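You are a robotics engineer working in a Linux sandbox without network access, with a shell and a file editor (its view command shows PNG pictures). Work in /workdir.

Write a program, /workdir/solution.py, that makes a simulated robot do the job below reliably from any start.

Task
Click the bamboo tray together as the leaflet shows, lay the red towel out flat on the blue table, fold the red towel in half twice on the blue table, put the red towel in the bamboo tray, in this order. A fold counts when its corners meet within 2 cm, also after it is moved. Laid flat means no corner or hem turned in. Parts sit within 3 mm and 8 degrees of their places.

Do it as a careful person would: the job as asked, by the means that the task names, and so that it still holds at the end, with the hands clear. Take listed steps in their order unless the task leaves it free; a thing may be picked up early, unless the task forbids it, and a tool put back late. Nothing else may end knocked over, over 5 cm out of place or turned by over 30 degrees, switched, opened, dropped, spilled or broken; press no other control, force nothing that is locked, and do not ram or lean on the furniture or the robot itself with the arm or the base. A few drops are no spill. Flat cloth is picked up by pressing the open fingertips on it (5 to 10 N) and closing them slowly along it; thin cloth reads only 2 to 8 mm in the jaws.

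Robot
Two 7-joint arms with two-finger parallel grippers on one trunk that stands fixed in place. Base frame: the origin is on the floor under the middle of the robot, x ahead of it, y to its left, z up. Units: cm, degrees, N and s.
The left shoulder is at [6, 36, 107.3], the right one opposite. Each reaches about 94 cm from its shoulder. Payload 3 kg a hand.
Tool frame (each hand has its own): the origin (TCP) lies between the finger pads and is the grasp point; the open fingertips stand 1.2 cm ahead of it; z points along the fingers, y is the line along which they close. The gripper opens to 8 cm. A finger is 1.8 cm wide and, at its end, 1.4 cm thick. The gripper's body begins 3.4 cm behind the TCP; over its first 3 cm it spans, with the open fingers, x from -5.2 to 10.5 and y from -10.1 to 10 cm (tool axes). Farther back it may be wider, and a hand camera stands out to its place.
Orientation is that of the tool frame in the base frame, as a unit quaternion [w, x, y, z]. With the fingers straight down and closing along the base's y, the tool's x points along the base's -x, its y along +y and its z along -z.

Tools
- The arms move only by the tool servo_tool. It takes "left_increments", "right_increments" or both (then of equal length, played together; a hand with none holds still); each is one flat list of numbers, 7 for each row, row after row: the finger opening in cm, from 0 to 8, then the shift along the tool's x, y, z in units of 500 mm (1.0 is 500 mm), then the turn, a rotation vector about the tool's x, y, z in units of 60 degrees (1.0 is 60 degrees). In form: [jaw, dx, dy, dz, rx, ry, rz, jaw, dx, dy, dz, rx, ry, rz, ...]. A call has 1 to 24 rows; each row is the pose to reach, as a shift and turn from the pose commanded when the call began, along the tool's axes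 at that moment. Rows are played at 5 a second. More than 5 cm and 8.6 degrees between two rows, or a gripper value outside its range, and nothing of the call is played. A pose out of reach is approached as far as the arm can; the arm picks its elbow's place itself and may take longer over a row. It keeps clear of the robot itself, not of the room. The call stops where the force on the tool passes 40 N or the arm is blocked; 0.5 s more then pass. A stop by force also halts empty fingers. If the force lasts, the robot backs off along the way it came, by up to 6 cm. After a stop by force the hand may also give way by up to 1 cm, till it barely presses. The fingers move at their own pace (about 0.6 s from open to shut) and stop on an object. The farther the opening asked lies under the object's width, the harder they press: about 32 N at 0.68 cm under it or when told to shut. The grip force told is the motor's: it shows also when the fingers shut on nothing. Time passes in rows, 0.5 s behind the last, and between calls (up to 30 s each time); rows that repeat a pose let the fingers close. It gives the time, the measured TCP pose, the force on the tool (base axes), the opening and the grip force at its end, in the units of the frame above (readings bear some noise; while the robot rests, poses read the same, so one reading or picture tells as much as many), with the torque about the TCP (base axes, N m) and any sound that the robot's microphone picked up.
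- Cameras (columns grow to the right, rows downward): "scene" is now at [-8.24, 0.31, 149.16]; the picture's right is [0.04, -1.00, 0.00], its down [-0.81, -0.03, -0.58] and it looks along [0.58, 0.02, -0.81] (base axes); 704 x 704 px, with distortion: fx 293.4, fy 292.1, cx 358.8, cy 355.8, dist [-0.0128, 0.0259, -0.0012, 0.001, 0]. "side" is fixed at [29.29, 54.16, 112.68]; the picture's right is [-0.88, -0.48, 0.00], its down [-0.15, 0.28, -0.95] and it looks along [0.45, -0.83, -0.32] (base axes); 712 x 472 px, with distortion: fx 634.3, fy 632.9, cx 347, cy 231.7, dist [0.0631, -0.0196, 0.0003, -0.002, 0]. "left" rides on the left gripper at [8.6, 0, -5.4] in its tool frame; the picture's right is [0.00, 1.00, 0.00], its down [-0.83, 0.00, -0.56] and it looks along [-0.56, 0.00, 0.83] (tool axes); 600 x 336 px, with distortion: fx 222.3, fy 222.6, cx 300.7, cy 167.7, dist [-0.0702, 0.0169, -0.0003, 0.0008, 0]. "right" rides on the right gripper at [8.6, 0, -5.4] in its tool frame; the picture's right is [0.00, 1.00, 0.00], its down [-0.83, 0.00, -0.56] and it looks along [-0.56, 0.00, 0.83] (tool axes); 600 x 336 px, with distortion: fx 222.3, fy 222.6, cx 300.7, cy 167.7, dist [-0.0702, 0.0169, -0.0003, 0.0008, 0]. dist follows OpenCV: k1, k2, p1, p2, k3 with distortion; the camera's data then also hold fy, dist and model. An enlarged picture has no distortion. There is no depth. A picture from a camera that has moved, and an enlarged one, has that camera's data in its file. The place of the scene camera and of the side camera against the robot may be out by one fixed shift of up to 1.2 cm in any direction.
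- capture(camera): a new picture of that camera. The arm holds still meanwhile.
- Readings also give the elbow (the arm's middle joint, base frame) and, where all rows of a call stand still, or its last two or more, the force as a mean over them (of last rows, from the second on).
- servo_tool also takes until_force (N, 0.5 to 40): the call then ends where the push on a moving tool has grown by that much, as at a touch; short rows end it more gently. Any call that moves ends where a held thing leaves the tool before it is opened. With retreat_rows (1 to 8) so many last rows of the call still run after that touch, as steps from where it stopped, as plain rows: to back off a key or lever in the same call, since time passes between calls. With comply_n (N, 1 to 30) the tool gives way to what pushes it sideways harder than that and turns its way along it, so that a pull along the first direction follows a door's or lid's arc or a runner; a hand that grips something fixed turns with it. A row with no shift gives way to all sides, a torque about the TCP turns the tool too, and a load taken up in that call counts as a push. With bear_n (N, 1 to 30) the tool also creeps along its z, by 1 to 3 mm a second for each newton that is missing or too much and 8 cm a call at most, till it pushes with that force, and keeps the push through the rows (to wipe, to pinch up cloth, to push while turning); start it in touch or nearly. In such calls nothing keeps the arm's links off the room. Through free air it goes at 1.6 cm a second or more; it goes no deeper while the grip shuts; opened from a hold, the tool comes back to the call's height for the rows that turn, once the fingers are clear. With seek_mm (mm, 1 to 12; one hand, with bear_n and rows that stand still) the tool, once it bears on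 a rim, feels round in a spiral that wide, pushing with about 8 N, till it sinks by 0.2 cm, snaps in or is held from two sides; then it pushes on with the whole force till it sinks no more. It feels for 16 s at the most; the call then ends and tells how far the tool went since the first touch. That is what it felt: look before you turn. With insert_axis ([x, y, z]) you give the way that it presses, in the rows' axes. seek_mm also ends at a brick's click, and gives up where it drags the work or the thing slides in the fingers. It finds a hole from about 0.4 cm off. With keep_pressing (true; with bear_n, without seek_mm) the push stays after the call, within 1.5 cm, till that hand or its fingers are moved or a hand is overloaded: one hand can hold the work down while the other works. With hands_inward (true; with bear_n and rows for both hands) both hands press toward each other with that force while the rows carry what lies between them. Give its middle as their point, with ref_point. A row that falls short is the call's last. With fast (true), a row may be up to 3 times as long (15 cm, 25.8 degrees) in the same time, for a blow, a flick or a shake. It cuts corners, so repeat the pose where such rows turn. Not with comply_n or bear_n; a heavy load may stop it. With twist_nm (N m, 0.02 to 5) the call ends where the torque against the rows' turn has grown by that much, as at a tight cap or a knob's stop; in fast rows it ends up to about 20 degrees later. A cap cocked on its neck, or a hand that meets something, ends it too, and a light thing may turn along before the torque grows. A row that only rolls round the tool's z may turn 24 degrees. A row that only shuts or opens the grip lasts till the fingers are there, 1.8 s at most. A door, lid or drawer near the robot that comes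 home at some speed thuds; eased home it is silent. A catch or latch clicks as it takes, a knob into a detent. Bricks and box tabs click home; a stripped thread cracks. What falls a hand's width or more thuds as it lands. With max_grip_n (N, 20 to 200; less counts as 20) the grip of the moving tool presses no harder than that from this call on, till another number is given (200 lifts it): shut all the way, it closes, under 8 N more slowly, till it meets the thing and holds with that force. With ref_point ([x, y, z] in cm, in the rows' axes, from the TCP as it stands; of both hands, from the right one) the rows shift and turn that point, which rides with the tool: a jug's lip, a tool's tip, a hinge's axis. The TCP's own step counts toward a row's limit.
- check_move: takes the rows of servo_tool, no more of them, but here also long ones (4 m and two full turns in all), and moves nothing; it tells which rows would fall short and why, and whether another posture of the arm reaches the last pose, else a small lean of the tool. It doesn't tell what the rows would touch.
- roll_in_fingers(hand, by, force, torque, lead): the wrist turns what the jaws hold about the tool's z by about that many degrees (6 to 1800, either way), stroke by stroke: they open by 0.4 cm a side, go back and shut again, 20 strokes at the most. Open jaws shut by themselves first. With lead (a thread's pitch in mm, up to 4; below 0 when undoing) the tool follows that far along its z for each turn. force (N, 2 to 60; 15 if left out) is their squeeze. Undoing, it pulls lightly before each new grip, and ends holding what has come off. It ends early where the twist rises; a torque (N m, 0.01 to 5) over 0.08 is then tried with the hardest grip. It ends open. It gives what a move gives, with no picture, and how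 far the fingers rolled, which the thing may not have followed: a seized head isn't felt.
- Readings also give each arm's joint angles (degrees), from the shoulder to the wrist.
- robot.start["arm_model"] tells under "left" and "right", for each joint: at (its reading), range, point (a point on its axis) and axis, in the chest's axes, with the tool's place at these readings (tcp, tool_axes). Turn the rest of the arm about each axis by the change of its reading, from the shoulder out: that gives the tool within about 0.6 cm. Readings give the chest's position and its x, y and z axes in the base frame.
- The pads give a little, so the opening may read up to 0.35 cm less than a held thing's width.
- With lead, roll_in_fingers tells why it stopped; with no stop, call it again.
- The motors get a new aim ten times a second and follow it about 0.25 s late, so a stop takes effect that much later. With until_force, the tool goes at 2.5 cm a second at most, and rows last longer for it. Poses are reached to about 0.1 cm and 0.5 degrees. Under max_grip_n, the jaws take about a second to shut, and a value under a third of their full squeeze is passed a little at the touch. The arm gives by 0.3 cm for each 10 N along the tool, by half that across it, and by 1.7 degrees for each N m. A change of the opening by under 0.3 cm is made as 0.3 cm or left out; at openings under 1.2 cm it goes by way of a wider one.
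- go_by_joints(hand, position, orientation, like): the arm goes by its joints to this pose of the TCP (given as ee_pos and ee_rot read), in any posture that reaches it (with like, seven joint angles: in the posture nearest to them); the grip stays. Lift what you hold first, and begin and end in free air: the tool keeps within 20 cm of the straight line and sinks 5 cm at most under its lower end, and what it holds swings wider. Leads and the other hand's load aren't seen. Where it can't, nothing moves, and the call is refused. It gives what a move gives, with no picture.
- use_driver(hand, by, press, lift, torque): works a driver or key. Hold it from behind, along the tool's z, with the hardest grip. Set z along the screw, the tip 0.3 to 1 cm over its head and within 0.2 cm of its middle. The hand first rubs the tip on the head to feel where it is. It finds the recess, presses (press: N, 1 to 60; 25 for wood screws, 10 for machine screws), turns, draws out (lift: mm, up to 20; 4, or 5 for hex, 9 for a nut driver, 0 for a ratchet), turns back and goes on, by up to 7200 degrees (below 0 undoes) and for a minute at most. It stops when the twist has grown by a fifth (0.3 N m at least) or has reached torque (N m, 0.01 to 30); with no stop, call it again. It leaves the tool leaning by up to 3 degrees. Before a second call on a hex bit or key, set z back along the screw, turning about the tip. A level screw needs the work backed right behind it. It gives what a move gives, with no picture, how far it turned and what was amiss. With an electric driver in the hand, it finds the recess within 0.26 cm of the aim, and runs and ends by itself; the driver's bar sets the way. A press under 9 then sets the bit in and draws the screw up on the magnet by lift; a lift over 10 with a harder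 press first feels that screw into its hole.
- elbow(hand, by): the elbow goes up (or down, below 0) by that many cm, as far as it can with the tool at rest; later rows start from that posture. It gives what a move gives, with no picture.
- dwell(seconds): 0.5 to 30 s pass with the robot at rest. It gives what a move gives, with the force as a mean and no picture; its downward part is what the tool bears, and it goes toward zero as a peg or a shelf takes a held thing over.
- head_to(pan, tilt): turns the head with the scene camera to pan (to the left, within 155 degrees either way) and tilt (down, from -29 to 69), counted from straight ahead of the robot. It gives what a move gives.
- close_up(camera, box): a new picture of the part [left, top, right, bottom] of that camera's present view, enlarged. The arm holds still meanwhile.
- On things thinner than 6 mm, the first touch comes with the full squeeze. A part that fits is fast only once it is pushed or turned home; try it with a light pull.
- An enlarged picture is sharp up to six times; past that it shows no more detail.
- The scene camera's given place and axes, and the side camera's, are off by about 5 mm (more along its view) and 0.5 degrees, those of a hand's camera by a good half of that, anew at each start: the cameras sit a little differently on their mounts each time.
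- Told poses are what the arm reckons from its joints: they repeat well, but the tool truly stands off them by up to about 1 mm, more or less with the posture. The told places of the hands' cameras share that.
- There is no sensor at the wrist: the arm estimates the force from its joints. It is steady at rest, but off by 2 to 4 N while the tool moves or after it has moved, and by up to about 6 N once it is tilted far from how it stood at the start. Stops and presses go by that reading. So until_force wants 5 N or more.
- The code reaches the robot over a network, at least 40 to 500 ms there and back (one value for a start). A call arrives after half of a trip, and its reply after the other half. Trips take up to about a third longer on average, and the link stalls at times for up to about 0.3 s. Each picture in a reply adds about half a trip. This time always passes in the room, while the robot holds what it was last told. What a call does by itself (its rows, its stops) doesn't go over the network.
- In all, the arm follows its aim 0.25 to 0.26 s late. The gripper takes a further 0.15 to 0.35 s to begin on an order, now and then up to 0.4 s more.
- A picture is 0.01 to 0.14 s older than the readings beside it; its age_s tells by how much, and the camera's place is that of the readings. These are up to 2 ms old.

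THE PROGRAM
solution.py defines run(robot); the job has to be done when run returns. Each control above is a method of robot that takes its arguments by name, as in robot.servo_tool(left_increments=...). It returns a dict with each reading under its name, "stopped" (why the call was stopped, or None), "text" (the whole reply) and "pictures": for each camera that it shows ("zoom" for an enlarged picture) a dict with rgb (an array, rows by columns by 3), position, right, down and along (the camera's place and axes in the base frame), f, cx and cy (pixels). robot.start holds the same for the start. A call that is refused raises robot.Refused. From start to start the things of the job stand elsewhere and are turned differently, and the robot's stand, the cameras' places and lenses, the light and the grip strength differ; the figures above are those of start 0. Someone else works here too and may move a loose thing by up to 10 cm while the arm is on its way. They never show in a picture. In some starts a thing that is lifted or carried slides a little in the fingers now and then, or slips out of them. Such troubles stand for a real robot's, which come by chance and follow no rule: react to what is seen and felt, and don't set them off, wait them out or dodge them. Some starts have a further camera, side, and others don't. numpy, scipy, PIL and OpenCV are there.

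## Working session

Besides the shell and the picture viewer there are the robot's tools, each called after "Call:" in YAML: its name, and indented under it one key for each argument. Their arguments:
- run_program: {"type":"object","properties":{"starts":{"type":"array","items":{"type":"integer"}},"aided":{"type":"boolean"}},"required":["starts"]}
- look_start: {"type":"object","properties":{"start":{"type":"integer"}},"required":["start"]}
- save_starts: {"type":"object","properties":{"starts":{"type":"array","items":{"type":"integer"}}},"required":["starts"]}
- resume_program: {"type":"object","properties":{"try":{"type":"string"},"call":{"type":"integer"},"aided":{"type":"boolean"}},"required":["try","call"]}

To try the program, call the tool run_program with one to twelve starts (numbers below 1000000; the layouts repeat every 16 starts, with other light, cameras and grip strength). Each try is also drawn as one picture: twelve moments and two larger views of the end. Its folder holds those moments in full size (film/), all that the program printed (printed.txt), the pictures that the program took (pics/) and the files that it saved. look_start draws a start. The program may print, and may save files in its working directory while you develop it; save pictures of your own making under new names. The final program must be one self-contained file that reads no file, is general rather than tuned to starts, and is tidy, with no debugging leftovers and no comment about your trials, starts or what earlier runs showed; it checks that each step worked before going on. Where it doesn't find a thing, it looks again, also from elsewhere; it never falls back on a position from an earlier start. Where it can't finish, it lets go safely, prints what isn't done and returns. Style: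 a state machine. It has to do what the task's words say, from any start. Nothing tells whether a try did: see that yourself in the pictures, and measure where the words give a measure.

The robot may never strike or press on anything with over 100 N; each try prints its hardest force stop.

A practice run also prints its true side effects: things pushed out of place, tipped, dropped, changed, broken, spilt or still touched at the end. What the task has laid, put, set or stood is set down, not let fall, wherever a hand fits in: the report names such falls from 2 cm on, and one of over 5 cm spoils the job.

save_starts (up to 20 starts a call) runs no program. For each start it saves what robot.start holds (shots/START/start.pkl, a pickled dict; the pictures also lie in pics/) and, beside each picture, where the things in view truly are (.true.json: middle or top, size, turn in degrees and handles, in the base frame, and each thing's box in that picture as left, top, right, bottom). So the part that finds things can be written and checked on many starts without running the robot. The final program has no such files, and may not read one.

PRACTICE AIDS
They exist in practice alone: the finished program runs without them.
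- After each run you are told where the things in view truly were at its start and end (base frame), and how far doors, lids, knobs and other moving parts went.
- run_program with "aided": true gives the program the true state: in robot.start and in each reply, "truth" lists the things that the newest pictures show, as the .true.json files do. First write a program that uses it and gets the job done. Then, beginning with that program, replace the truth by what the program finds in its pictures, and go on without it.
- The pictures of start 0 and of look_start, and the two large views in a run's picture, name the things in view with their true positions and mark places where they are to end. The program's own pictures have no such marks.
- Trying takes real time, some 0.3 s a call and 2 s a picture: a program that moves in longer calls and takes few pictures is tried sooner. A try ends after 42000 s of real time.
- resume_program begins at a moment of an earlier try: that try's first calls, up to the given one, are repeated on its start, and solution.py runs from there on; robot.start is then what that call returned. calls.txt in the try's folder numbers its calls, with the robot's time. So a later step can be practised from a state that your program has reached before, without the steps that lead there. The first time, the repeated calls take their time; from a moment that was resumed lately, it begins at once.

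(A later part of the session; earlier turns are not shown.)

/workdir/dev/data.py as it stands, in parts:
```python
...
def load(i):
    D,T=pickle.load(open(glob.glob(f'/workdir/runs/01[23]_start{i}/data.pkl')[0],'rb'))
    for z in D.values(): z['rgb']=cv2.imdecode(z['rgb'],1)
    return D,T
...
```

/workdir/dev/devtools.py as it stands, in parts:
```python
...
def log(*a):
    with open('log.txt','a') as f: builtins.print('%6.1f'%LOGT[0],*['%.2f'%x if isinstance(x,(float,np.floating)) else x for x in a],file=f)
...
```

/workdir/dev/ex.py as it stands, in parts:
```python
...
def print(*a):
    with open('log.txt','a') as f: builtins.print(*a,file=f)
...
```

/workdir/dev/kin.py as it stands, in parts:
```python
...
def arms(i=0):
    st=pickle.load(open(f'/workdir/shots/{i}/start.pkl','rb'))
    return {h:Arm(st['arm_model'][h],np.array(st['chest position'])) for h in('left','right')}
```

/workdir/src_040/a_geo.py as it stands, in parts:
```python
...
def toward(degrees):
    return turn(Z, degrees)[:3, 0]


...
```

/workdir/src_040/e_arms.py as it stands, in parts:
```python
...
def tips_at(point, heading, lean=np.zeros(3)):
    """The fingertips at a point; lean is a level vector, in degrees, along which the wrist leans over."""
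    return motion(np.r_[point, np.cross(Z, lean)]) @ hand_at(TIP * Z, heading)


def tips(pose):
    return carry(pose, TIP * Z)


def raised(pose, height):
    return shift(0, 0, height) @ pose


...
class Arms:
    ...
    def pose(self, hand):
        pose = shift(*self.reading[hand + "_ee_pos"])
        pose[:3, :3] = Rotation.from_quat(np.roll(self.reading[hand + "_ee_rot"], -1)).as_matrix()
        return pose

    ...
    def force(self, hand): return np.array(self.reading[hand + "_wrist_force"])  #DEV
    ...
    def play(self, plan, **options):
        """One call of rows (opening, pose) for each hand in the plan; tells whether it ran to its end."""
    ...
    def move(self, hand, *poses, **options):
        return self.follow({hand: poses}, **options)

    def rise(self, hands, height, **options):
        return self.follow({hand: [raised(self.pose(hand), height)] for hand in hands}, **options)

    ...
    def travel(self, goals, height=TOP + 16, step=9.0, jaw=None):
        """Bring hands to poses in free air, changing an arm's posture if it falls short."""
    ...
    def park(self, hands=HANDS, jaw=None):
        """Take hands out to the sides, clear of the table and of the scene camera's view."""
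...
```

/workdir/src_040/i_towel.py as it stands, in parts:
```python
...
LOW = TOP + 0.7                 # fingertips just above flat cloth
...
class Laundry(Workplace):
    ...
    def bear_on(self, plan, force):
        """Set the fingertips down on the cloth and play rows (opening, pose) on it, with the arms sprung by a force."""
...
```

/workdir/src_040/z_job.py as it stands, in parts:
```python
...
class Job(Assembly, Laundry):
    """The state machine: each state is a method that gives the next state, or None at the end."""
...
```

```bash
cd /workdir && sed -n 260,390p src/i_towel.py
```

```text
        """Both ends of the towel's front edge; once a folded one is over the table's edge, they are reckoned from the back."""
        front, back = (np.array([self.towel.square_corner(k) for k in corners]) for corners in ((0, 1), (3, 2)))
        if not self.folds:
            return np.where(front[:, :1] < self.front + 0.5, front - HEM * X, self.towel.corners[:2])
        if front[:, 0].min() < self.front + 0.5:
            front[:, 0] = back[:, 0] - self.depths
        return front

    def judge_towel(self):
        """Go on from how the towel lies."""
        self.see_towel()
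        if self.folds and not self.lies_folded():
            self.folds = 0
        if self.trailed and (self.draws > 6 or not self.hem_in_front() or self.lies_open() and self.slack() < 2.5):
            self.trailed = False
        if self.folds or self.trailed:
            log("  front edge", *self.front_edge(), "depth", self.depths, "front", self.front)  #DEV
            spare = self.front - OVERHANGS[self.folds] - self.front_edge()[:, 0]
            if spare.min() < -0.7 or spare.max() > (0.7 if self.folds else 0.9 + 0.25 * self.draws):
                return self.draw_to_edge
            return (self.lay_out, self.fold_again, self.stow)[self.folds]
        if not self.lies_open():
            return self.spread
        if not self.bare(self.towel.rim, 0.6).all() or self.effort(self.crease_hold()) > 2.5:
            return self.drag
        if self.towel.area > max(self.areas, default=0) + 10:
            self.areas, self.in_vain = (), ()
        self.areas += (self.towel.area,)
        stuck, slack = len(self.areas) > 2 or self.tugs >= TUGS, self.slack()
        log("  slack", np.array([slack for slack, _ in self.lines()]), self.tugs, len(self.areas))  #DEV
        if slack < (1.4 if stuck else 0.9 if self.tugs else 0.7) and self.towel.dent < 1.8 and self.worst_corner() < 9:
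            return self.fold
        return self.spread if stuck or slack > 5.5 else self.smooth

    def effort(self, hold):
        """Zero for a hold that the arms reach with ease and with room round the hands."""
        room = min(gap(hand_shape(PINCH), pose, self.obstacles()) for pose in hold.poses().values())
        cramped = max(0, 26 - hold.span) * abs(toward(hold.way)[0]) / 2 + 8 * max(0, 15.5 - hold.span)
        cramped += sum(max(0, 39 - np.linalg.norm(outreach(hand, hold.pose(hand)))) / 3 for hand in HANDS)
        return 4 * hold.strain() + 4 * max(0, 1.5 - room) + cramped + (abs(hold.way - 90) / 105) ** 6

    def holds_at(self, points, choices):
        """The ways to share two points of the cloth between the hands, each with its cost."""
        usable = self.towel.cloth[self.bare(self.towel.cloth, 3)]
        if not len(usable):
            raise Trouble("the towel does not lie on the table")
        near = [point if self.bare(point, 1.5) else usable[np.linalg.norm(usable - point, axis=1).argmin()]
                for point in points]
        for (left, right), headings in itertools.product((near, near[::-1]), choices):
            hold = easiest(Hold((left + right) / 2, wrap(bearing(left - right), 90), np.linalg.norm(left - right),
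                                headings, 0 * X))
            turned = sum(abs(wrap(hold.way + heading - 180)) for heading in headings) / 360
            failed = sum(all(apart(hold.pose(hand), old.pose(hand))[0] < 5 for hand in HANDS) for old in self.in_vain)
            yield self.effort(hold) + turned + np.linalg.norm(np.subtract(near, points)) / 2 + 15 * failed, hold

    def cheapest(self, options):
        """Of options (cost, holds in turn, ...), the cheapest whose holds the arms can reach; None if none is."""
        for option in sorted(options, key=lambda item: item[0])[:8]:
            cost, holds = option[:2]
            paths = {hand: self.arms.route(hand, raised(holds[0].pose(hand), 7), TOP + 16) + [hold.pose(hand) for hold in holds]
                     for hand in HANDS}
            log("   option", cost, holds[0])  #DEV
            if self.arms.can_follow(paths):
                self.in_vain += (holds[0],)
                return option

    def corner_points(self, side, along, across):
        """Points just inside both corners of a side."""
        a, b = self.towel.corners[[side, (side + 1) % 4]]
        edge = unit(b - a)
        return [a + along * edge + across * np.cross(Z, edge), b - along * edge + across * np.cross(Z, edge)]

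    def lines(self):
        """Lines along and across the open towel: how much is lost in wrinkles, and two points near the ends."""
        towel = self.towel
        for k, size in enumerate((LENGTH, WIDTH)):
            a, b, c, d = np.roll(towel.corners, -towel.first - k, 0)
            for share in (2.5 / (LENGTH + WIDTH - size), 0.5, 1 - 2.5 / (LENGTH + WIDTH - size)):
                start, way = a + (d - a) * share, unit(b + (c - b) * share - a - (d - a) * share)
                along = (towel.cloth - start)[np.abs((towel.cloth - start) @ np.cross(Z, way)) < 0.6] @ way
                yield size - np.ptp(along), [start + (along.min() + 1.5) * way, start + (along.max() - 1.5) * way]

    def smooth(self):
        """Pull the wrinkles out of the line that has most of them."""
        most = self.slack()
        option = self.cheapest([(cost - 2 * slack, [hold, hold.at(span=hold.span + slack + 0.8)])
                                for slack, points in self.lines() if slack > max(0.4, most / 2)
                                for cost, hold in self.holds_at(points, [OUTWARD, ALONG, (0, 0)]) if cost < 10])
        self.tugs += 1 if option else TUGS
        if option:
            self.tug(*option[1])
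        return self.judge_towel

    def drag(self):
        """Draw the open towel, by a side that leads, toward where it is folded."""
        towel, options = self.towel, []
        middle, edges = towel.corners.mean(0), np.roll(towel.corners, -1, 0) - towel.corners
        wanted = [self.front + 20.5, np.clip(middle[1], self.middle - 1, self.middle + 9), TOP] - middle
        swing = self.swing()
        for side, edge in enumerate(map(unit, edges)):
            ahead = max(0, wanted @ np.cross(edge, Z))
            way = ahead * np.cross(edge, Z) + np.clip(wanted @ edge, -ahead - 2, ahead + 2) * edge
            for cost, hold in self.holds_at(self.corner_points(side, 2.5, 2.2), ANY_WAY):
                goal = hold.at(*carry(shift(*(middle + way)) @ turn(Z, swing), hold.middle - middle), way=hold.way + swing)
                goal = easiest(goal.at(span=hold.span + 0.5))
                options.append((cost + self.effort(goal) + np.linalg.norm(wanted - way) - ahead / 5, [hold, goal]))
        option = self.cheapest(options)
        if option is None:
            return self.spread
        self.tug(*option[1])
        self.in_vain = ()
        return self.judge_towel

    def aloft(self, hold, x=52):
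        """A hold in front of the robot that is high enough for the towel to hang free."""
        return airborne(hold.at(x, AHEAD, TOP + 50, way=90))

    def corner_hold(self, along, across):
        """The best hold for lifting the towel: by a short side with clean corners, and so that it gets turned over."""
        towel, options = self.towel, []
        for side in range(4):
            merit = 5 * (side % 2 != towel.first) - np.minimum(towel.flaws[[side, (side + 1) % 4]], 15).sum() / 4
            for cost, hold in self.holds_at(self.corner_points(side, along, across), [OUTWARD]):
                turns_over = (hold.middle - towel.cloth.mean(0)) @ toward(hold.way + 90) > 0
                lifted = hold.at(z=TOP + 12)
                options.append((cost - merit - 8 * turns_over + 6 * (hold.way > 150),
                                [hold, lifted, *lifted.towards(self.aloft(hold))]))
        option = self.cheapest(options)
        if option is None:
            raise Trouble("no two corners of the towel are within reach")
        return option[1][0]
```

```bash
cd /workdir && grep -n -B8 -A6 "passed its limit" runs/040_start392/log.txt | cut -c1-260 | head -60; echo; grep -n -B10 -A8 "finds no posture" runs/040_start388/log.txt | cut -c1-300 | head -50
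```

```text
124- 293.3   tray in view 39 1.59 [-0.01 -0.07  0.15] err [-0.07  0.03 -0.07] yaw 0.2 tilt 0/0.0
125- 293.3 CLOTH begins
126- 297.6      ! joints [] [] [('left', [35.03, 49.96, 108.05], [-12, -43, -12, 155, -9, 67, -18]), ('right', [34.96, -50.02, 108.02], [-27, -42, 1, 156, 0, 67, -26])]
127- 297.6   towel 40 1.03 [49.12 35.53 48.87 35.47] [3.81 0.94 0.81 4.69] 0.89
128- 297.6    seen [37.39 41.5  48.89 -6.25 83.39  2.25 71.89 49.75] true [48.8, -6.7, 74.1, 83.2, 1.9, 74.1, 71.3, 50.5, 74.1, 36.8, 41.8, 74.1] 74.20 1.00
129- 297.6 == drag 4 0
130- 297.6    option -1.17 Hold([45.28 18.14 74.85] way 104 span 44.1 (90, 90) lean [10.  2. -0. -0.])
131- 306.1     down [(np.float64(0.18), np.float64(6.8)), (np.float64(0.21), np.float64(5.3))] 
132: 308.1      ! {} ['stopped in row 8 (left hand): the force on the tool passed its limit at 72 N (the readings are from after the '] [('left', array([ 2.83, 10.62])), ('right', array([ 8.82, 10.48]))] [('left', [40.32, 38.94, 75.56], [-4, 18, -1, 157, 4, 15
133- 308.1     bore [(array([40.12, 38.91, 74.38]), np.float64(0.1), 1.32), (array([48.24, -4.58, 74.22]), np.float64(2.5), 1.32)]
134- 311.6   towel 41 1.03 [49.53 35.35 49.87 34.91] [2.62 0.81 1.25 2.75] 1.05
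135- 311.6    seen [37.39 41.   46.14 -7.75 80.89 -1.25 71.64 47.75] true [45.9, -8.1, 74.1, 80.7, -1.6, 74.1, 71.7, 47.6, 74.1, 36.7, 41.0, 74.1] 74.20 1.00
136- 311.6   slack [-0.5  -0.35 -0.64 -0.78 -1.03 -0.63] 0 1
137- 311.6 == fold 4 0
138- 311.6   crease Hold([59.68 19.96 74.95] way 11 span 31.5 (180, 180) lean [-19.  -4. -19.  -4.]) bow 0.65 white 1.00

143- 408.7    seen [39.03 15.5  38.78 -9.   74.53 -8.75 74.28 15.  ] true [74.0, 15.1, 74.3, 38.8, 15.5, 74.2, 38.1, 15.0, 74.1, 72.9, 14.9, 74.1] 75.70 0.51 GAPS [35.2, 35.9, 0.9, 1.1, 34.1, 34.8]
144- 408.7   front edge [38.15 15.75 74.  ] [37.78 -8.92 74.  ] depth [36.67 36.59] front 35.53
145- 408.7 == draw_to_edge 4 1
146- 414.7     down [(np.float64(0.17), np.float64(5.9)), (np.float64(0.1), np.float64(4.5))] 
147- 417.3     bore [(array([38.34, 13.22, 74.45]), np.float64(8.2), 1.33), (array([38.42, -6.51, 74.39]), np.float64(8.8), 1.25)]
148- 420.8   towel 41 0.52 [24.51 36.51 24.02 35.  ] [5.12 0.81 4.   0.94] 0.58
149- 420.8    seen [35.03 15.5  34.53 -9.   71.03 -8.   70.03 16.  ] true [69.7, 16.2, 74.3, 34.3, 15.4, 74.2, 33.7, 14.9, 73.8, 68.7, 16.0, 74.1] 75.60 0.52 GAPS [35.4, 36.0, 0.9, 1.0, 34.4, 35.0]
150- 420.8   front edge [33.84 15.75 74.  ] [34.23 -9.02 74.  ] depth [36.67 36.59] front 35.53
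151- 420.8 == fold_again 4 1
152- 427.4      ! joints [] [] [('left', [32.93, 13.54, 87.13], [31, -9, 15, 166, -112, 31, 62]), ('right', [33.03, -6.84, 87.16], [-30, -48, 94, 167, -33, -9, 16])]
153: 427.4 TROUBLE the right arm finds no posture: it found no way there; nothing moved
154- 427.4 == recover 4 1
155- 432.7      ! {'fast': True} ['left hand out of reach, approached as far as the arm can: row 2 (row 2: joint 4 at its end (1 is at the should'] [('left', array([37.09, 95.26])), ('right', array([37.41, 84.59]))] [('left', [33.08, 14.81, 96.44], [50, -34, -9, 174, -85, 32, 27]), ('right', [33.3, 
156- 433.7      ! {} ['left hand out of reach, approached as far as the arm can: row 1 (row 1: joint 4 at its end (1 is at the should'] [('left', array([36.92, 94.8 ]))] [('left', [33.1, 14.98, 96.47], [64, -36, -23, 174, -88, 40, 27])]
157- 436.4      ! joints [] [] [('left', [35.0, 49.99, 108.03], [37, -69, -49, 152, -45, 88, 16]), ('right', [33.35, -13.97, 98.03], [-6, -79, 83, 171, 77, 43, -72])]
158- 438.4      ! {} ['right hand out of reach, approached as far as the arm can: row 3 (row 3: joint 2, 4 at its end (1 is at the sh'] [('right', array([29.62, 66.39]))] [('right', [33.83, -21.45, 100.21], [-16, -99, 74, 174, 75, 70, -70])]
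159- 441.5      ! joints [] [] [('left', [35.0, 50.0, 107.96], [37, -68, -49, 151, -45, 88, 16]), ('right', [34.97, -50.03, 107.97], [-60, -49, 30, 154, 23, 72, -47])]
160- 444.8      ! joints [] [] [('left', [35.0, 50.02, 107.95], [-26, -42, 0, 156, 0, 67, -26]), ('right', [35.02, -49.98, 108.0], [-60, -49, 30, 154, 23, 72, -47])]
161- 446.5      ! joints [] [] [('left', [34.98, 50.0, 107.97], [-26, -42, 0, 156, 0, 67, -26]), ('right', [35.01, -50.04, 108.01], [-26, -42, 0, 156, 0, 67, -26])]
```

```bash
cd /workdir && sed -n 132p runs/040_start392/log.txt; grep -l "passed its limit" runs/0[2-4]*/log.txt | head -40; echo; grep -h "passed its limit" runs/03[4-9]*/log.txt runs/040*/log.txt | cut -c1-420; cat src/../dev/x1.py | sed -n 1,200p | head -150
```

```text
 308.1      ! {} ['stopped in row 8 (left hand): the force on the tool passed its limit at 72 N (the readings are from after the '] [('left', array([ 2.83, 10.62])), ('right', array([ 8.82, 10.48]))] [('left', [40.32, 38.94, 75.56], [-4, 18, -1, 157, 4, 15, 2]), ('right', [48.24, -4.59, 75.42], [12, 34, 20, 128, -32, 22, 49])]
runs/021_start5/log.txt
runs/022_start15/log.txt
runs/022_start4/log.txt
runs/022_start5/log.txt
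runs/022_start6/log.txt
runs/022_start8/log.txt
runs/024_start249/log.txt
runs/027_start264/log.txt
runs/027_start266/log.txt
runs/030_start280/log.txt
runs/032_start289/log.txt
runs/032_start292/log.txt
runs/032_start293/log.txt
runs/032_start296/log.txt
runs/032_start297/log.txt
runs/033_start310/log.txt
runs/035_start322/log.txt
runs/035_start326/log.txt
runs/035_start329/log.txt
runs/035_start345/log.txt
runs/038_start366/log.txt
runs/039_start376/log.txt
runs/040_start392/log.txt

  62.5      ! {'bear_n': 12} ['stopped in row 3 (right hand): the force on the tool passed its limit at 40 N (the readings are from after the'] [] 
 475.9      ! {} ['stopped in row 4 (left hand): the force on the tool passed its limit at 47 N (the readings are from after the '] [] 
 658.8      ! {} ['stopped in row 12 (right hand): the force on the tool passed its limit at 57 N (the readings are from after th'] [] 
 580.9      ! {'fast': True} ['stopped in row 13 (right hand): the force on the tool passed its limit at 71 N (the readings are from after th'] [('right', array([1.14, 0.15]))] [('left', [75.96, 36.21, 80.68], [-8, 47, 10, 89, -10, 46, -83]), ('right', [77.31, -9.86, 81.23], [159, -75, -121, 73, -46, 54, -58])]
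 580.9 TROUBLE a hand was stopped on its way: stopped in row 13 (right hand): the force on the tool passed its limit at 71 N (the readings are from after the stop); the commanded pose is now the measured one
 620.0      ! {} ['stopped in row 3 (left hand): the force on the tool passed its limit at 51 N (the readings are from after the '] [] 
 266.9      ! {} ['stopped in row 4 (right hand): the force on the tool passed its limit at 54 N (the readings are from after the'] [('left', array([3.08, 1.09]))] [('left', [59.33, 3.13, 89.95], [10, 32, 7, 124, 118, 74, -70])]
 364.4      ! {} ['stopped in row 4 (left hand): the force on the tool passed its limit at 59 N (the readings are from after the '] [('left', array([ 3.81, 12.81])), ('right', array([11.35, 13.04]))] [('left', [40.56, 40.29, 75.41], [-6, 19, 0, 161, 1, 0, 5]), ('right', [50.47, -3.31, 75.43], [12, 37, 22, 122, -31, 26, 45])]
 382.7      ! {} ['stopped in row 16 (left hand): the force on the tool passed its limit at 60 N (the readings are from after the'] [] 
 308.1      ! {} ['stopped in row 8 (left hand): the force on the tool passed its limit at 72 N (the readings are from after the '] [('left', array([ 2.83, 10.62])), ('right', array([ 8.82, 10.48]))] [('left', [40.32, 38.94, 75.56], [-4, 18, -1, 157, 4, 15, 2]), ('right', [48.24, -4.59, 75.42], [12, 34, 20, 128, -32, 22, 49])]
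def run(robot):
    import time
    t=time.time(); h=int(np.asarray(robot.start['pictures']['scene']['rgb'],np.int64).sum())
    V.cap=800; V.peeks=False; log('variant',0)
    try: Job(robot).work()
    except Exception as e: log(traceback.format_exc()[-700:])
    log('END real',time.time()-t,'cpu',time.process_time())
```

```bash
cd /workdir && ls runs/040_start392 && grep -n "" runs/040_start392/calls.txt | awk '$0 ~ /29[0-9]\.|30[0-9]\./' | cut -c1-200 | head -30; python3 - <<'E'
import pickle,glob
s=pickle.load(open(sorted(glob.glob('/workdir/shots/*/start.pkl'))[0],'rb'))
m=s['arm_model']['left']
print({k:(v if k!='joints' else None) for k,v in m.items()} if isinstance(m,dict) else m)
for j in m['joints']: print(j)
E
ls dev
```

```text
calls.txt
film
film.png
held.pkl
log.txt
pics
printed.txt
seat.pkl
solution.py
views.pkl
170:170 290.9 s servo_tool
171:171 292.3 s servo_tool
172:172 293.3 s dwell
173:173 293.4 s close_up
174:174 296.4 s servo_tool
175:175 297.6 s go_by_joints
176:176 297.7 s close_up
177:177 300.1 s check_move
178:178 303.2 s servo_tool
179:179 306.1 s servo_tool
180:180 308.1 s servo_tool
181:181 309.0 s servo_tool
{'at': [29.45, -2.19, 5.39, 130.02, 0.25, 52.2, 34.69], 'range': [[-164.0, 164.0], [-99.0, 99.0], [-164.0, 164.0], [6.0, 174.0], [-164.0, 164.0], [-33.0, 179.0], [-209.0, 119.0]], 'point': [[6.0, 36.0, 0.0], [6.0, 36.0, 0.0], [4.95, 36.59, 31.58], [11.72, 31.88, 31.89], [40.79, 11.72, 14.85], [40.79, 11.72, 14.85], [48.02, 6.71, 4.14]], 'axis': [[0.0, 0.0, -1.0], [0.4917, 0.8708, 0.0], [0.0332, -0.0188, -0.9993], [0.5713, 0.8207, 0.0036], [-0.6494, 0.4493, 0.6135], [0.5691, 0.8223, 0.0002], [0.0005, -0.0005, 1.0]], 'slides': [False, False, False, False, False, False, False], 'tcp': [48.02, 6.72, -5.86], 'tool_axes': [[-1.0, 0.0, 0.0005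], [0.0, 1.0, 0.0005], [-0.0005, 0.0005, -1.0]]}
base0.py
build.py
bw.py
cal.pkl
cal2.pkl
cal3.pkl
cr.py
data.py
devtools.py
dry.py
e1.py
e2.py
e3.py
e30.py
e31.py
e32.py
e33.py
e34.py
e35.py
e36.py
e4.py
e5.py
e6.py
ed.py
ex.py
ex2.py
f1.py
f2.py
fl2.py
flat.py
g1.py
g2.npy
g2.py
g3.py
g4.py
g_tray_old.py
gaps.py
hl.py
ids.py
k5.py
k6.py
k7.py
k8.py
kin.py
lib.py
m.png
m0.png
m1.png
m2.png
mid.py
mk.py
mkexp.py
mont.py
o1
o2
p1.py
p2.py
p3.py
p4.py
p7.py
pin.py
q1.py
q2.pkl
q2.py
q3.py
show.py
sumc.py
t1.py
t10.py
t11.py
t12.py
t13.py
t14.py
t15.py
t16.py
t16b.py
t17.py
t18.py
t19.py
t2.py
t20.py
t21.py
t22.py
t23.py
t24.py
t25.py
t26.py
t3.py
t4.py
t5.py
t6.py
t7.py
t8.py
t9.py
truth.py
x1.py
x2.py
x3.py
x4.py
x5.py
x6.py
x7.py
x8.pyTraceback (most recent call last):
  File "<stdin>", line 5, in <module>
KeyError: 'joints'
```

```bash
cd /workdir && for d in runs/0[2-4]*_start*; do n=${d##*start}; if [ $((n % 16)) = 8 ] && [ -f $d/log.txt ]; then echo $d; grep -A4 "== drag" $d/log.txt | grep -E "option|passed|bore" | cut -c1-200; fi; done; sed -n 1,140p dev/dev_head.py 2>/dev/null | head -10; cat dev/build.py
```

```text
runs/022_start8
runs/024_start248
runs/027_start264
runs/030_start280
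 692.8    option -0.37 Hold([68.03 12.66 74.7 ] way 92 span 43.5 (90, 90) lean [-0. -0. -0. -0.])
runs/031_start296
runs/032_start296
 294.7    option -1.14 Hold([45.08 18.37 74.7 ] way 103 span 44.5 (90, 90) lean [-0. -0. -0. -0.])
 302.6      ! {'until_force': 25} ['stopped in row 4 (left hand): the force on the tool passed its limit at 50 N (the readings are from after the '] [] 
 302.6     down [(np.float64(0.27), np.float64(0.8)), (np.float64(0.26), np.float64(0.0))] stopped in row 4 (left hand): the force on the tool passed its limit at 50 N (the readings are from after the
 305.1      ! {} ['stopped in row 10 (left hand): the force on the tool passed its limit at 69 N (the readings are from after the'] [('left', array([2.28, 7.83])), ('right', array([6.47, 7.39]))] [('l
runs/039_start376
 354.5    option 0.65 Hold([45.54 18.49 74.7 ] way 103 span 44.7 (90, 90) lean [-0. -0. -0. -0.])
 364.4      ! {} ['stopped in row 4 (left hand): the force on the tool passed its limit at 59 N (the readings are from after the '] [('left', array([ 3.81, 12.81])), ('right', array([11.35, 13.04]))] 
 364.4     bore [(array([40.56, 40.29, 74.21]), np.float64(3.5), 1.31), (array([50.46, -3.31, 74.23]), np.float64(0.5), 1.31)]
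 369.8    option 0.65 Hold([45.54 18.49 74.7 ] way 103 span 44.7 (90, 90) lean [-0. -0. -0. -0.])
 382.7      ! {} ['stopped in row 16 (left hand): the force on the tool passed its limit at 60 N (the readings are from after the'] [] 
 382.7     bore [(array([40.55, 36.48, 74.19]), np.float64(5.4), 1.31), (array([40.55, -8.69, 74.27]), np.float64(1.5), 1.31)]
runs/040_start392
 297.6    option -1.17 Hold([45.28 18.14 74.85] way 104 span 44.1 (90, 90) lean [10.  2. -0. -0.])
 308.1      ! {} ['stopped in row 8 (left hand): the force on the tool passed its limit at 72 N (the readings are from after the '] [('left', array([ 2.83, 10.62])), ('right', array([ 8.82, 10.48]))] 
 308.1     bore [(array([40.12, 38.91, 74.38]), np.float64(0.1), 1.32), (array([48.24, -4.58, 74.22]), np.float64(2.5), 1.32)]
"""build.py [final] [extra dev files...]"""
import sys,glob,re,ast,collections,builtins
a=sys.argv[1:]; src=''.join(open(f).read() for f in sorted(glob.glob('/workdir/src/[a-z]_*.py')))
def lint(src,final):
    tree=ast.parse(src); names=collections.Counter(); members=collections.defaultdict(list)
    for n in tree.body:
        if isinstance(n,(ast.FunctionDef,ast.ClassDef)): names[n.name]+=1
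        if isinstance(n,ast.Assign):
            for t in n.targets:
                for m in ast.walk(t):
                    if isinstance(m,ast.Name): names[m.id]+=1
        if isinstance(n,ast.ClassDef) and n.name in('Workplace','Assembly','Laundry','Job'):
            for m in n.body:
                if isinstance(m,ast.FunctionDef): members[m.name].append(n.name)
                if isinstance(m,ast.Assign):
                    for t in m.targets:
                        for k in ast.walk(t):
                            if isinstance(k,ast.Name): members[k.id].append(n.name)
    for k,v in names.items():
        if v>1: print('DUPLICATE',k)
    for k,v in members.items():
        if len(v)>1 and k!='__init__': print('DUPLICATE member',k,v)
    loads={m.id for m in ast.walk(tree) if isinstance(m,ast.Name) and isinstance(m.ctx,ast.Load)}
    attrs={m.attr for m in ast.walk(tree) if isinstance(m,ast.Attribute) and isinstance(m.ctx,ast.Load)}
    if final:
        print('unused',[k for k in names if k not in loads and k!='run'],[m.name for c in tree.body if isinstance(c,ast.ClassDef) for m in c.body if isinstance(m,ast.FunctionDef) and m.name not in attrs and m.name[0]!='_'],[k for k in members if k not in attrs and k[0]!='_'])
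        bound={m.id for m in ast.walk(tree) if isinstance(m,ast.Name) and not isinstance(m.ctx,ast.Load)}|{m.arg for m in ast.walk(tree) if isinstance(m,ast.arg)}|{m.name for m in ast.walk(tree) if isinstance(m,(ast.FunctionDef,ast.ClassDef,ast.ExceptHandler))}|{(m.asname or m.name).split('.')[0] for m in ast.walk(tree) if isinstance(m,ast.alias)}
        print('unbound',sorted(loads-bound-set(dir(builtins))))
lint(src if a[:1]!=['final'] else ''.join(l for l in src.splitlines(True) if '#DEV' not in l),a[:1]==['final'])
if a[:1]==['final']: src=''.join(l for l in src.splitlines(True) if '#DEV' not in l)
else: src+='\n'+''.join(open('/workdir/dev/'+f).read()+'\n' for f in ['devtools.py']+a)
compile(src,'solution.py','exec'); open('/workdir/solution.py','w').write(src)
```

```bash
cd /workdir/dev && cat devtools.py | cut -c1-220 && cat kin.py | head -50 && cat ed.py
```

```text
import builtins, pickle, os, traceback
np.set_printoptions(precision=2,suppress=True,linewidth=220)
LOGT=[0]
def log(*a):
    with open('log.txt','a') as f: builtins.print('%6.1f'%LOGT[0],*['%.2f'%x if isinstance(x,(float,np.floating)) else x for x in a],file=f)
def extra(r): return [l[:110] for l in r['text'].split('\n') if l and not l.startswith(('stops so far','left_','right_','t:','chest','head','left j','right j','truth'))]
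def note(arms,plan,options):
    r=arms.reading; LOGT[0]=r['t']; e=extra(r)
    bad=[(h,apart(arms.pose(h),rows[-1][1])) for h,rows in plan.items() if np.any(apart(arms.pose(h),rows[-1][1])>[.8,3])]
    expected=isinstance(options,dict) and ('until_force' in options or 'seek_mm' in options or 'bear_n' in options)
    if expected: e=[l for l in e if 'heard' in l or 'short' in l or 'left the' in l or 'its limit' in l or 'leant' in l or 'blocked' in l]; bad=[]
    if e or bad or options=='joints':
        log('     !',options,e,bad,[(h,r[h+'_ee_pos'],np.round(r[h+'_joint angles']).astype(int).tolist()) for h in (plan or HANDS)] if bad or options=='joints' else '')
TRUTH={}; NPIC=[0]
def keep(eyes,camera,view,r):
    LOGT[0]=eyes.arms.reading['t']; NPIC[0]+=1
    z=dict(r['pictures']['zoom']); z['rgb']=cv2.imencode('.jpg',z['rgb'],[1,95])[1]
    view.n=NPIC[0]; view.truth=r.get('truth',[])
    with open('views.pkl','ab') as f: pickle.dump(dict(n=NPIC[0],t=LOGT[0],camera=camera,pic=z,error=eyes.error[camera],tint=view.tint,truth=view.truth,pose={h:eyes.arms.pose(h) for h in HANDS},width={h:eyes.arms.width(h
DEVNAMES={'board':'back board','block':'name block','rail':'black side rail','tray':'bamboo tray'}
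def versus(view,kind,pose):
    sh=TRAY if kind=='tray' else SHAPES[kind]; c=carry(pose,(sh.low+sh.high)/2+[0,0,.38*(kind=='tray')])
    ts=[t for t in view.truth if t['name']==DEVNAMES[kind] and 'centre' in t]
    if not ts: return ''
    t=min(ts,key=lambda t:np.linalg.norm(t['centre']-c))
    return 'err %s yaw %.1f tilt %s/%.1f'%(pose[:3,:3].T@(c-t['centre']),wrap(bearing(pose[:,0])-t['yaw']-90*(kind in('rail','tray')),0,180),t['tilt'],np.degrees(np.arccos(np.clip(pose[2,2],-1,1))))
def true_towel(view):
    for t in view.truth:
        if t['name']=='red towel':
            C=np.array(t['own_corners']); g=[round(float(np.linalg.norm(C[i]-C[j])),1) for i in range(4) for j in range(i)]
            return C.ravel().round(1).tolist(),t['top_z'],t['lies_open'],*(['GAPS',g] if min(g)<5 else [])
    return ()
class V:
    press=10; loss=7.2; back=0.15; unpinch=1; along=3.0; across=4.5; far=10.0; near=-5.3; x1=57; z1=20; x2=60; peeks=True
    @staticmethod
    def peek(job,hand=None):
        if not V.peeks: return
        if hand: view=job.eyes.take(hand,(170,110,430,336))
        else: view=job.eyes.take('scene',(130,80,570,520))
        log('   peek',view.n,[tips(job.arms.pose(h)) for h in HANDS],*true_towel(view))
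    @staticmethod
    def tail(job):
        if not V.peeks: return
        y=tips(job.arms.pose('left'))[1]-10; view=job.eyes.scene((job.front-8,job.front+30),(y-22,y+22))
        log('   tail',view.n,*true_towel(view))
    @staticmethod
    def finish(job):
        x,y,_=spot(job.tray); view=job.eyes.scene((x-22,x+22),(y-22,y+22)); log('FINAL',view.n,spot(job.tray),*true_towel(view))
    t0=None; cap=400
    @staticmethod
    def begin(job):
        if V.t0 is None: V.t0=LOGT[0]; log('CLOTH begins')
    @staticmethod
    def over(job):
        if V.t0 is not None and LOGT[0]>V.t0+V.cap: log('CAPPED'); return True
import numpy as np,pickle
from scipy.spatial.transform import Rotation as Rot
class Arm:
    def __init__(s,m,chest):
        s.at=np.radians(m['at']); s.lim=np.radians(m['range']); s.P=np.array(m['point'])+chest; s.A=np.array(m['axis']); s.A/=np.linalg.norm(s.A,axis=1)[:,None]
        s.tcp=np.array(m['tcp'])+chest; s.R=np.array(m['tool_axes']).T
    def fk(s,q):
        R=np.eye(3);t=np.zeros(3);P=[];A=[]
        for i in range(7):
            P.append(R@s.P[i]+t);A.append(R@s.A[i])
            Ri=Rot.from_rotvec(s.A[i]*(q[i]-s.at[i])).as_matrix()
            t=R@(s.P[i]-Ri@s.P[i])+t;R=R@Ri
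        return R@s.tcp+t,R@s.R,np.array(P),np.array(A)
    def ik(s,p,R,q,it=60,center=0.0):
        q=q.copy()
        for k in range(it):
            pc,Rc,P,A=s.fk(q)
            e=np.r_[(p-pc)/30,Rot.from_matrix(R@Rc.T).as_rotvec()]
            if np.abs(e).max()<1e-3 and (center==0 or k>it//2): return q,True
            J=np.vstack([np.cross(A,pc-P).T/30,A.T])
            Ji=J.T@np.linalg.inv(J@J.T+1e-3*np.eye(6))
            dq=Ji@e
            if center:
                u=(q-s.lim.mean(1))/(np.ptp(s.lim,axis=1)/2); dq+=(np.eye(7)-Ji@J)@(-center*u**5)
            dq*=min(1,0.4/np.abs(dq).max())
            q=np.clip(q+dq,s.lim[:,0],s.lim[:,1])
        return q,np.abs(e).max()<3e-3
    def margin(s,q): return np.degrees(np.minimum(q-s.lim[:,0],s.lim[:,1]-q).min())
def arms(i=0):
    st=pickle.load(open(f'/workdir/shots/{i}/start.pkl','rb'))
    return {h:Arm(st['arm_model'][h],np.array(st['chest position'])) for h in('left','right')}
def sub(f,a,b):
    f='/workdir/src/'+f; s=open(f).read(); assert s.count(a)==1,(f,s.count(a),a); open(f,'w').write(s.replace(a,b))
def between(f,a,b,new):
    f='/workdir/src/'+f; s=open(f).read(); i=s.index(a); j=s.index(b,i+1) if b else len(s); open(f,'w').write(s[:i]+new+s[j:])
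```

```bash
cd /workdir/dev && cat > x2.py <<'E'
def run(robot):
    job=Job(robot); arms=job.arms
    def q(): return np.round(arms.reading['left_joint angles']).astype(int).tolist()
    try:
        arms.park(jaw=1.3)
        for x,lean in ((40,0),(40,10),(40,20),(40,-10),(44,0),(48,0),(37.5,0),(40,0)):
            for z in (3,0):
                path=[tips_at((x,39.5-k*0.45,LOW+z),194-k,lean*toward(14-k)) for k in range(13)]
                arms.travel({'left':raised(path[0],4)},jaw=1.3)
                log('--- x',x,'lean',lean,'z',z,q(),arms.force('left'))
                if z: 
                    arms.move('left',path[0]); log('  at',q(),arms.force('left'))
                    arms.play({'left':[(1.3,p) for p in path[:1]*2+path+path[-1:]]})
                else: job.bear_on({'left':[(1.3,p) for p in path[:1]*2+path+path[-1:]]},8)
                log('  end',q(),arms.force('left'),tips(arms.pose('left')),arms.reading['stopped'])
                arms.rise(['left'],8)
            arms.park(['left'])
    except Exception as e: log(traceback.format_exc()[-700:])
E
python3 build.py x2.py
```

```text
(no output)
```

Call:
run_program:
  starts: [392]
  aided: true

```text
start 392: the program ran to its end; ended at 163 s after 73 calls; force stops 0; side effects: none; picture: runs/041_start392/film.png
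truly, at the start (base frame, cm): bamboo tray middle [63.9, -47.9, 75.7], turned -11.0 degrees; back board middle [70.4, -18.9, 76.6], turned -84.0 degrees; name block middle [79.3, -24.4, 76.1], turned 34.0 degrees; black side rail middle [43.3, -19.7, 74.8], turned 38.0 degrees; black side rail middle [61.4, -16.2, 74.8], turned 142.0 degrees; red towel middle [60.0, 10.6, 74.1], its own corners [[48.7, -18.4, 74.1], [82.8, -10.1, 74.1], [71.3, 38.5, 74.1], [36.8, 30.2, 74.1]], 100% lying open; blue table top [71.5, -15.0, 74.0], turned -90.0 degrees; bamboo tray top [63.9, -47.9, 74.6], turned -11.0 degrees
truly, at the end (base frame, cm): bamboo tray middle [63.9, -47.9, 75.7], turned -11.0 degrees; back board middle [70.4, -18.9, 76.6], turned -84.0 degrees; name block middle [79.3, -24.4, 76.1], turned 34.0 degrees; black side rail middle [43.3, -19.7, 74.8], turned 38.0 degrees; black side rail middle [61.4, -16.2, 74.8], turned 142.0 degrees; red towel middle [60.0, 10.5, 74.1], its own corners [[48.7, -18.4, 74.1], [82.8, -10.1, 74.1], [71.0, 38.5, 74.1], [37.0, 29.9, 74.1]], 100% lying open; blue table top [71.5, -15.0, 74.0], turned -90.0 degrees; bamboo tray top [63.9, -47.9, 74.6], turned -11.0 degrees
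```

```bash
cd /workdir && cut -c1-250 runs/041_start392/log.txt
```

```text
   4.7 --- x 40 lean 0 z 3 [11, 0, -17, 166, 1, 14, 8] [ 0.6 -0.9  0.8]
   5.5   at [8, 10, -10, 164, 17, 6, -4] [-0.4 -1.  -0.3]
   9.2   end [14, 10, -8, 164, 12, 6, -4] [-0.5  0.2 -0.8] [40.01 34.06 77.59] None
  12.3 --- x 40 lean 0 z 0 [14, 8, -16, 165, 16, 8, -4] [0.8 0.5 0.1]
  15.1     down [(np.float64(0.03), np.float64(1.7))] 
  18.8     bore [(array([40.03, 34.24, 74.03]), np.float64(9.5), 1.22)]
  18.8   end [8, 19, 1, 162, 24, -1, -13] [2.7 6.7 9.5] [40.03 34.24 74.03] None
  23.7 --- x 40 lean 10 z 3 [22, 2, -28, 159, 6, 29, 3] [-0.5  0.5  0. ]
  24.4   at [20, 12, -23, 158, 18, 22, -6] [0.3 0.7 1.7]
  28.1   end [25, 11, -19, 158, 14, 21, -5] [-0.1  0.1  1.3] [40.06 34.1  77.64] None
  31.1 --- x 40 lean 10 z 0 [22, 9, -25, 159, 15, 24, -3] [-1. -1. -1.]
  33.8     down [(np.float64(0.04), np.float64(0.8))] 
  37.5     bore [(array([40.09, 34.17, 74.19]), np.float64(5.2), 1.24)]
  37.5   end [24, 19, -15, 156, 24, 16, -13] [-0.4  5.8  5.2] [40.09 34.17 74.19] None
  43.6 --- x 40 lean 20 z 3 [29, 7, -34, 152, 10, 42, -1] [-0.9 -0.7  0.6]
  44.4   at [27, 16, -30, 151, 20, 37, -8] [-0.2  0.5  0.6]
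  48.1   end [32, 15, -26, 151, 15, 36, -6] [-0.2  0.   0. ] [39.97 34.09 77.74] None
  51.0 --- x 40 lean 20 z 0 [30, 14, -34, 151, 18, 39, -7] [-1.1  1.1 -0.5]
  53.8     down [(np.float64(0.0), np.float64(2.8))] 
  57.5     bore [(array([40.13, 34.37, 74.33]), np.float64(9.1), 1.19)]
  57.5   end [31, 22, -24, 150, 23, 32, -12] [0.1 7.1 9.1] [40.13 34.37 74.33] None
  62.3 --- x 40 lean -10 z 3 [21, 1, -35, 170, -32, -1, 33] [-0.5  0.3 -0.5]
  63.1   at [18, 14, -29, 168, -30, -13, 34] [ 0.3 -0.8  1.9]
  66.8   end [23, 14, -27, 168, -31, -12, 30] [-0.3  0.3  0. ] [40.01 34.1  77.64] None
  69.7 --- x 40 lean -10 z 0 [20, 12, -35, 168, -41, -10, 41] [-0.3 -0.5  0.8]
  72.4     down [(np.float64(0.05), np.float64(0.4))] 
  76.2     bore [(array([39.99, 34.18, 74.17]), np.float64(8.2), 1.27)]
  76.2   end [27, 25, -30, 164, -37, -20, 38] [-1.3  4.1  8.2] [39.99 34.18 74.17] None
  81.1 --- x 44 lean 0 z 3 [31, 6, -34, 159, 11, 17, 1] [-0.2 -0.5  0.6]
  81.8   at [24, 15, -22, 157, 29, 11, -12] [ 0.2 -1.7  0.3]
  85.5   end [28, 14, -19, 157, 26, 10, -14] [0.2 0.1 0.4] [43.95 34.11 77.7 ] None
  88.5 --- x 44 lean 0 z 0 [23, 12, -22, 158, 24, 12, -9] [-0.7 -0.2 -1.3]
  91.3     down [(np.float64(0.02), np.float64(1.4))] 
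  95.0     bore [(array([44.08, 34.41, 74.03]), np.float64(9.5), 1.22)]
  95.0   end [17, 22, -7, 154, 32, 5, -19] [-0.2  7.7  9.5] [44.08 34.41 74.03] None
  99.8 --- x 48 lean 0 z 3 [32, 11, -33, 151, 18, 21, -4] [-1.6  0.1  1.4]
 100.6   at [23, 19, -22, 150, 28, 14, -12] [0.4 0.2 1. ]
 104.3   end [27, 18, -20, 150, 24, 14, -13] [-0.4 -0.2  0.3] [47.94 34.09 77.66] None
 107.2 --- x 48 lean 0 z 0 [26, 17, -25, 150, 27, 17, -10] [-1.2 -0.5  0.8]
 110.0     down [(np.float64(0.04), np.float64(0.6))] 
 113.7     bore [(array([48.14, 34.28, 74.02]), np.float64(6.4), 1.27)]
 113.7   end [21, 25, -12, 147, 32, 10, -19] [0.1 3.8 6.4] [48.14 34.28 74.02] None
 118.6 --- x 37.50 lean 0 z 3 [33, -4, -43, 170, -13, 13, 16] [-1.4  0.5  0.2]
 119.9   at [26, 10, -21, 166, 42, 6, -23] [ 0.1 -1.   0.4]
 123.6   end [33, 9, -19, 167, 36, 5, -20] [ 0.   0.2 -0.9] [37.51 34.1  77.69] None
 129.0 --- x 37.50 lean 0 z 0 [37, 7, -34, 168, 32, 8, -15] [-0.5  0.   0.7]
 131.8     down [(np.float64(0.03), np.float64(2.6))] 
 135.6     bore [(array([37.54, 34.34, 74.03]), np.float64(13.6), 1.27)]
 135.6   end [20, 20, -2, 160, 66, 1, -46] [ 2.1  7.5 13.6] [37.54 34.34 74.03] None
 141.6 --- x 40 lean 0 z 3 [56, 0, -62, 166, 1, 14, 8] [0.1 0.  0.2]
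 142.9   at [41, 14, -35, 161, 48, 11, -27] [ 0.7 -0.7  0.8]
 146.7   end [45, 13, -31, 162, 44, 9, -27] [ 1.2 -0.7 -1. ] [39.89 34.19 77.72] None
 151.5 --- x 40 lean 0 z 0 [50, 12, -44, 162, 45, 12, -24] [ 0.7 -0.1  0.7]
 154.3     down [(np.float64(0.04), np.float64(0.7))] 
 158.0     bore [(array([39.98, 34.28, 74.03]), np.float64(9.6), 1.24)]
 158.0   end [36, 22, -19, 156, 68, 7, -47] [0.3 5.  9.6] [39.98 34.28 74.03] None
```

```bash
cd /workdir && grep -n "TABLE_SIZE =" src/*.py; grep -n -A12 "== draw_towel_aside" runs/040_start392/log.txt | cut -c1-220 | head -20; sed -n 176,184p runs/040_start392/calls.txt; grep -n "passed its limit" -B3 -A3 runs/032_start296/log.txt | cut -c1-500
```

```text
src/a_geo.py:19:TABLE_SIZE = (72.4, 130.4)       # its blue face
89: 193.7 == draw_towel_aside 3 0
90- 197.1   towel 30 1.03 [49.36 34.93 49.84 35.05] [2.44 1.88 1.69 2.94] 0.76
91- 197.1    seen [ 37.39  30.    48.89 -18.    82.89 -10.    71.39  38.5 ] true [48.7, -18.4, 74.1, 82.7, -10.1, 74.1, 71.3, 38.5, 74.1, 36.8, 30.2, 74.1] 76.10 1.00
92- 203.6     down [(np.float64(0.18), np.float64(4.5))] 
93- 207.2     bore [(array([60.42, 45.93, 74.21]), np.float64(7.0), 1.27)]
94- 208.1 == find_parts 3 0
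95- 210.1   tray in view 31 1.59 [-0.15  0.07  0.08] err [-0.08  0.09 -0.07] yaw -0.5 tilt 0/0.0
96- 210.1   seen 32 rail 1.42 [ 62.81 -17.35  75.  ] True err [ 0.03  0.07 -0.07] yaw -0.2 tilt 94/94.0
97- 210.1 == draw_tray_near 3 0
98- 210.1   effort 0.00
99- 210.1 == pick 3 0
100- 210.1   grasp 0.02 room 2.97 3.60 [ 60.45 -15.49  75.35] [0. 0. 0.] 31.14
101- 216.0   close 33 1.34 [-0.07 -0.01 -0.02] err [-0.03  0.06 -0.15] yaw 0.1 tilt 94/94.0
176 297.7 s close_up
177 300.1 s check_move
178 303.2 s servo_tool
179 306.1 s servo_tool
180 308.1 s servo_tool
181 309.0 s servo_tool
182 311.6 s servo_tool
183 311.7 s close_up
184 314.9 s go_by_joints
133- 294.7    seen [37.31 42.   48.56 -6.25 83.06  1.75 71.81 49.75] true [48.6, -6.7, 74.1, 83.0, 1.6, 74.1, 71.5, 50.3, 74.1, 37.0, 41.9, 74.1] 74.20 1.00
134- 294.7 == drag 4
135- 294.7    option -1.14 Hold([45.08 18.37 74.7 ] way 103 span 44.5 (90, 90) lean [-0. -0. -0. -0.])
136: 302.6      ! {'until_force': 25} ['stopped in row 4 (left hand): the force on the tool passed its limit at 50 N (the readings are from after the '] [] 
137: 302.6     down [(np.float64(0.27), np.float64(0.8)), (np.float64(0.26), np.float64(0.0))] stopped in row 4 (left hand): the force on the tool passed its limit at 50 N (the readings are from after the stop); the commanded pose is now the measured one
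138: 305.1      ! {} ['stopped in row 10 (left hand): the force on the tool passed its limit at 69 N (the readings are from after the'] [('left', array([2.28, 7.83])), ('right', array([6.47, 7.39]))] [('left', [40.15, 38.64, 75.49], [-5, 18, -1, 162, -5, -1, 7]), ('right', [46.01, -5.62, 75.41], [14, 32, 19, 133, -32, 19, 53])]
139- 305.1     bore [(array([40.15, 38.64, 74.29]), np.float64(0.9), 1.32), (array([46.02, -5.62, 74.21]), np.float64(5.9), 1.32)]
140- 308.6   towel 41 1.03 [49.68 35.6  49.5  35.07] [1.94 0.38 1.62 3.12] 0.90
141- 308.6    seen [37.31 40.5  43.81 -8.75 79.06 -3.75 72.06 45.25] true [43.7, -9.1, 74.1, 78.8, -4.2, 74.1, 72.2, 45.3, 74.1, 36.9, 40.4, 74.1] 74.20 1.00
```

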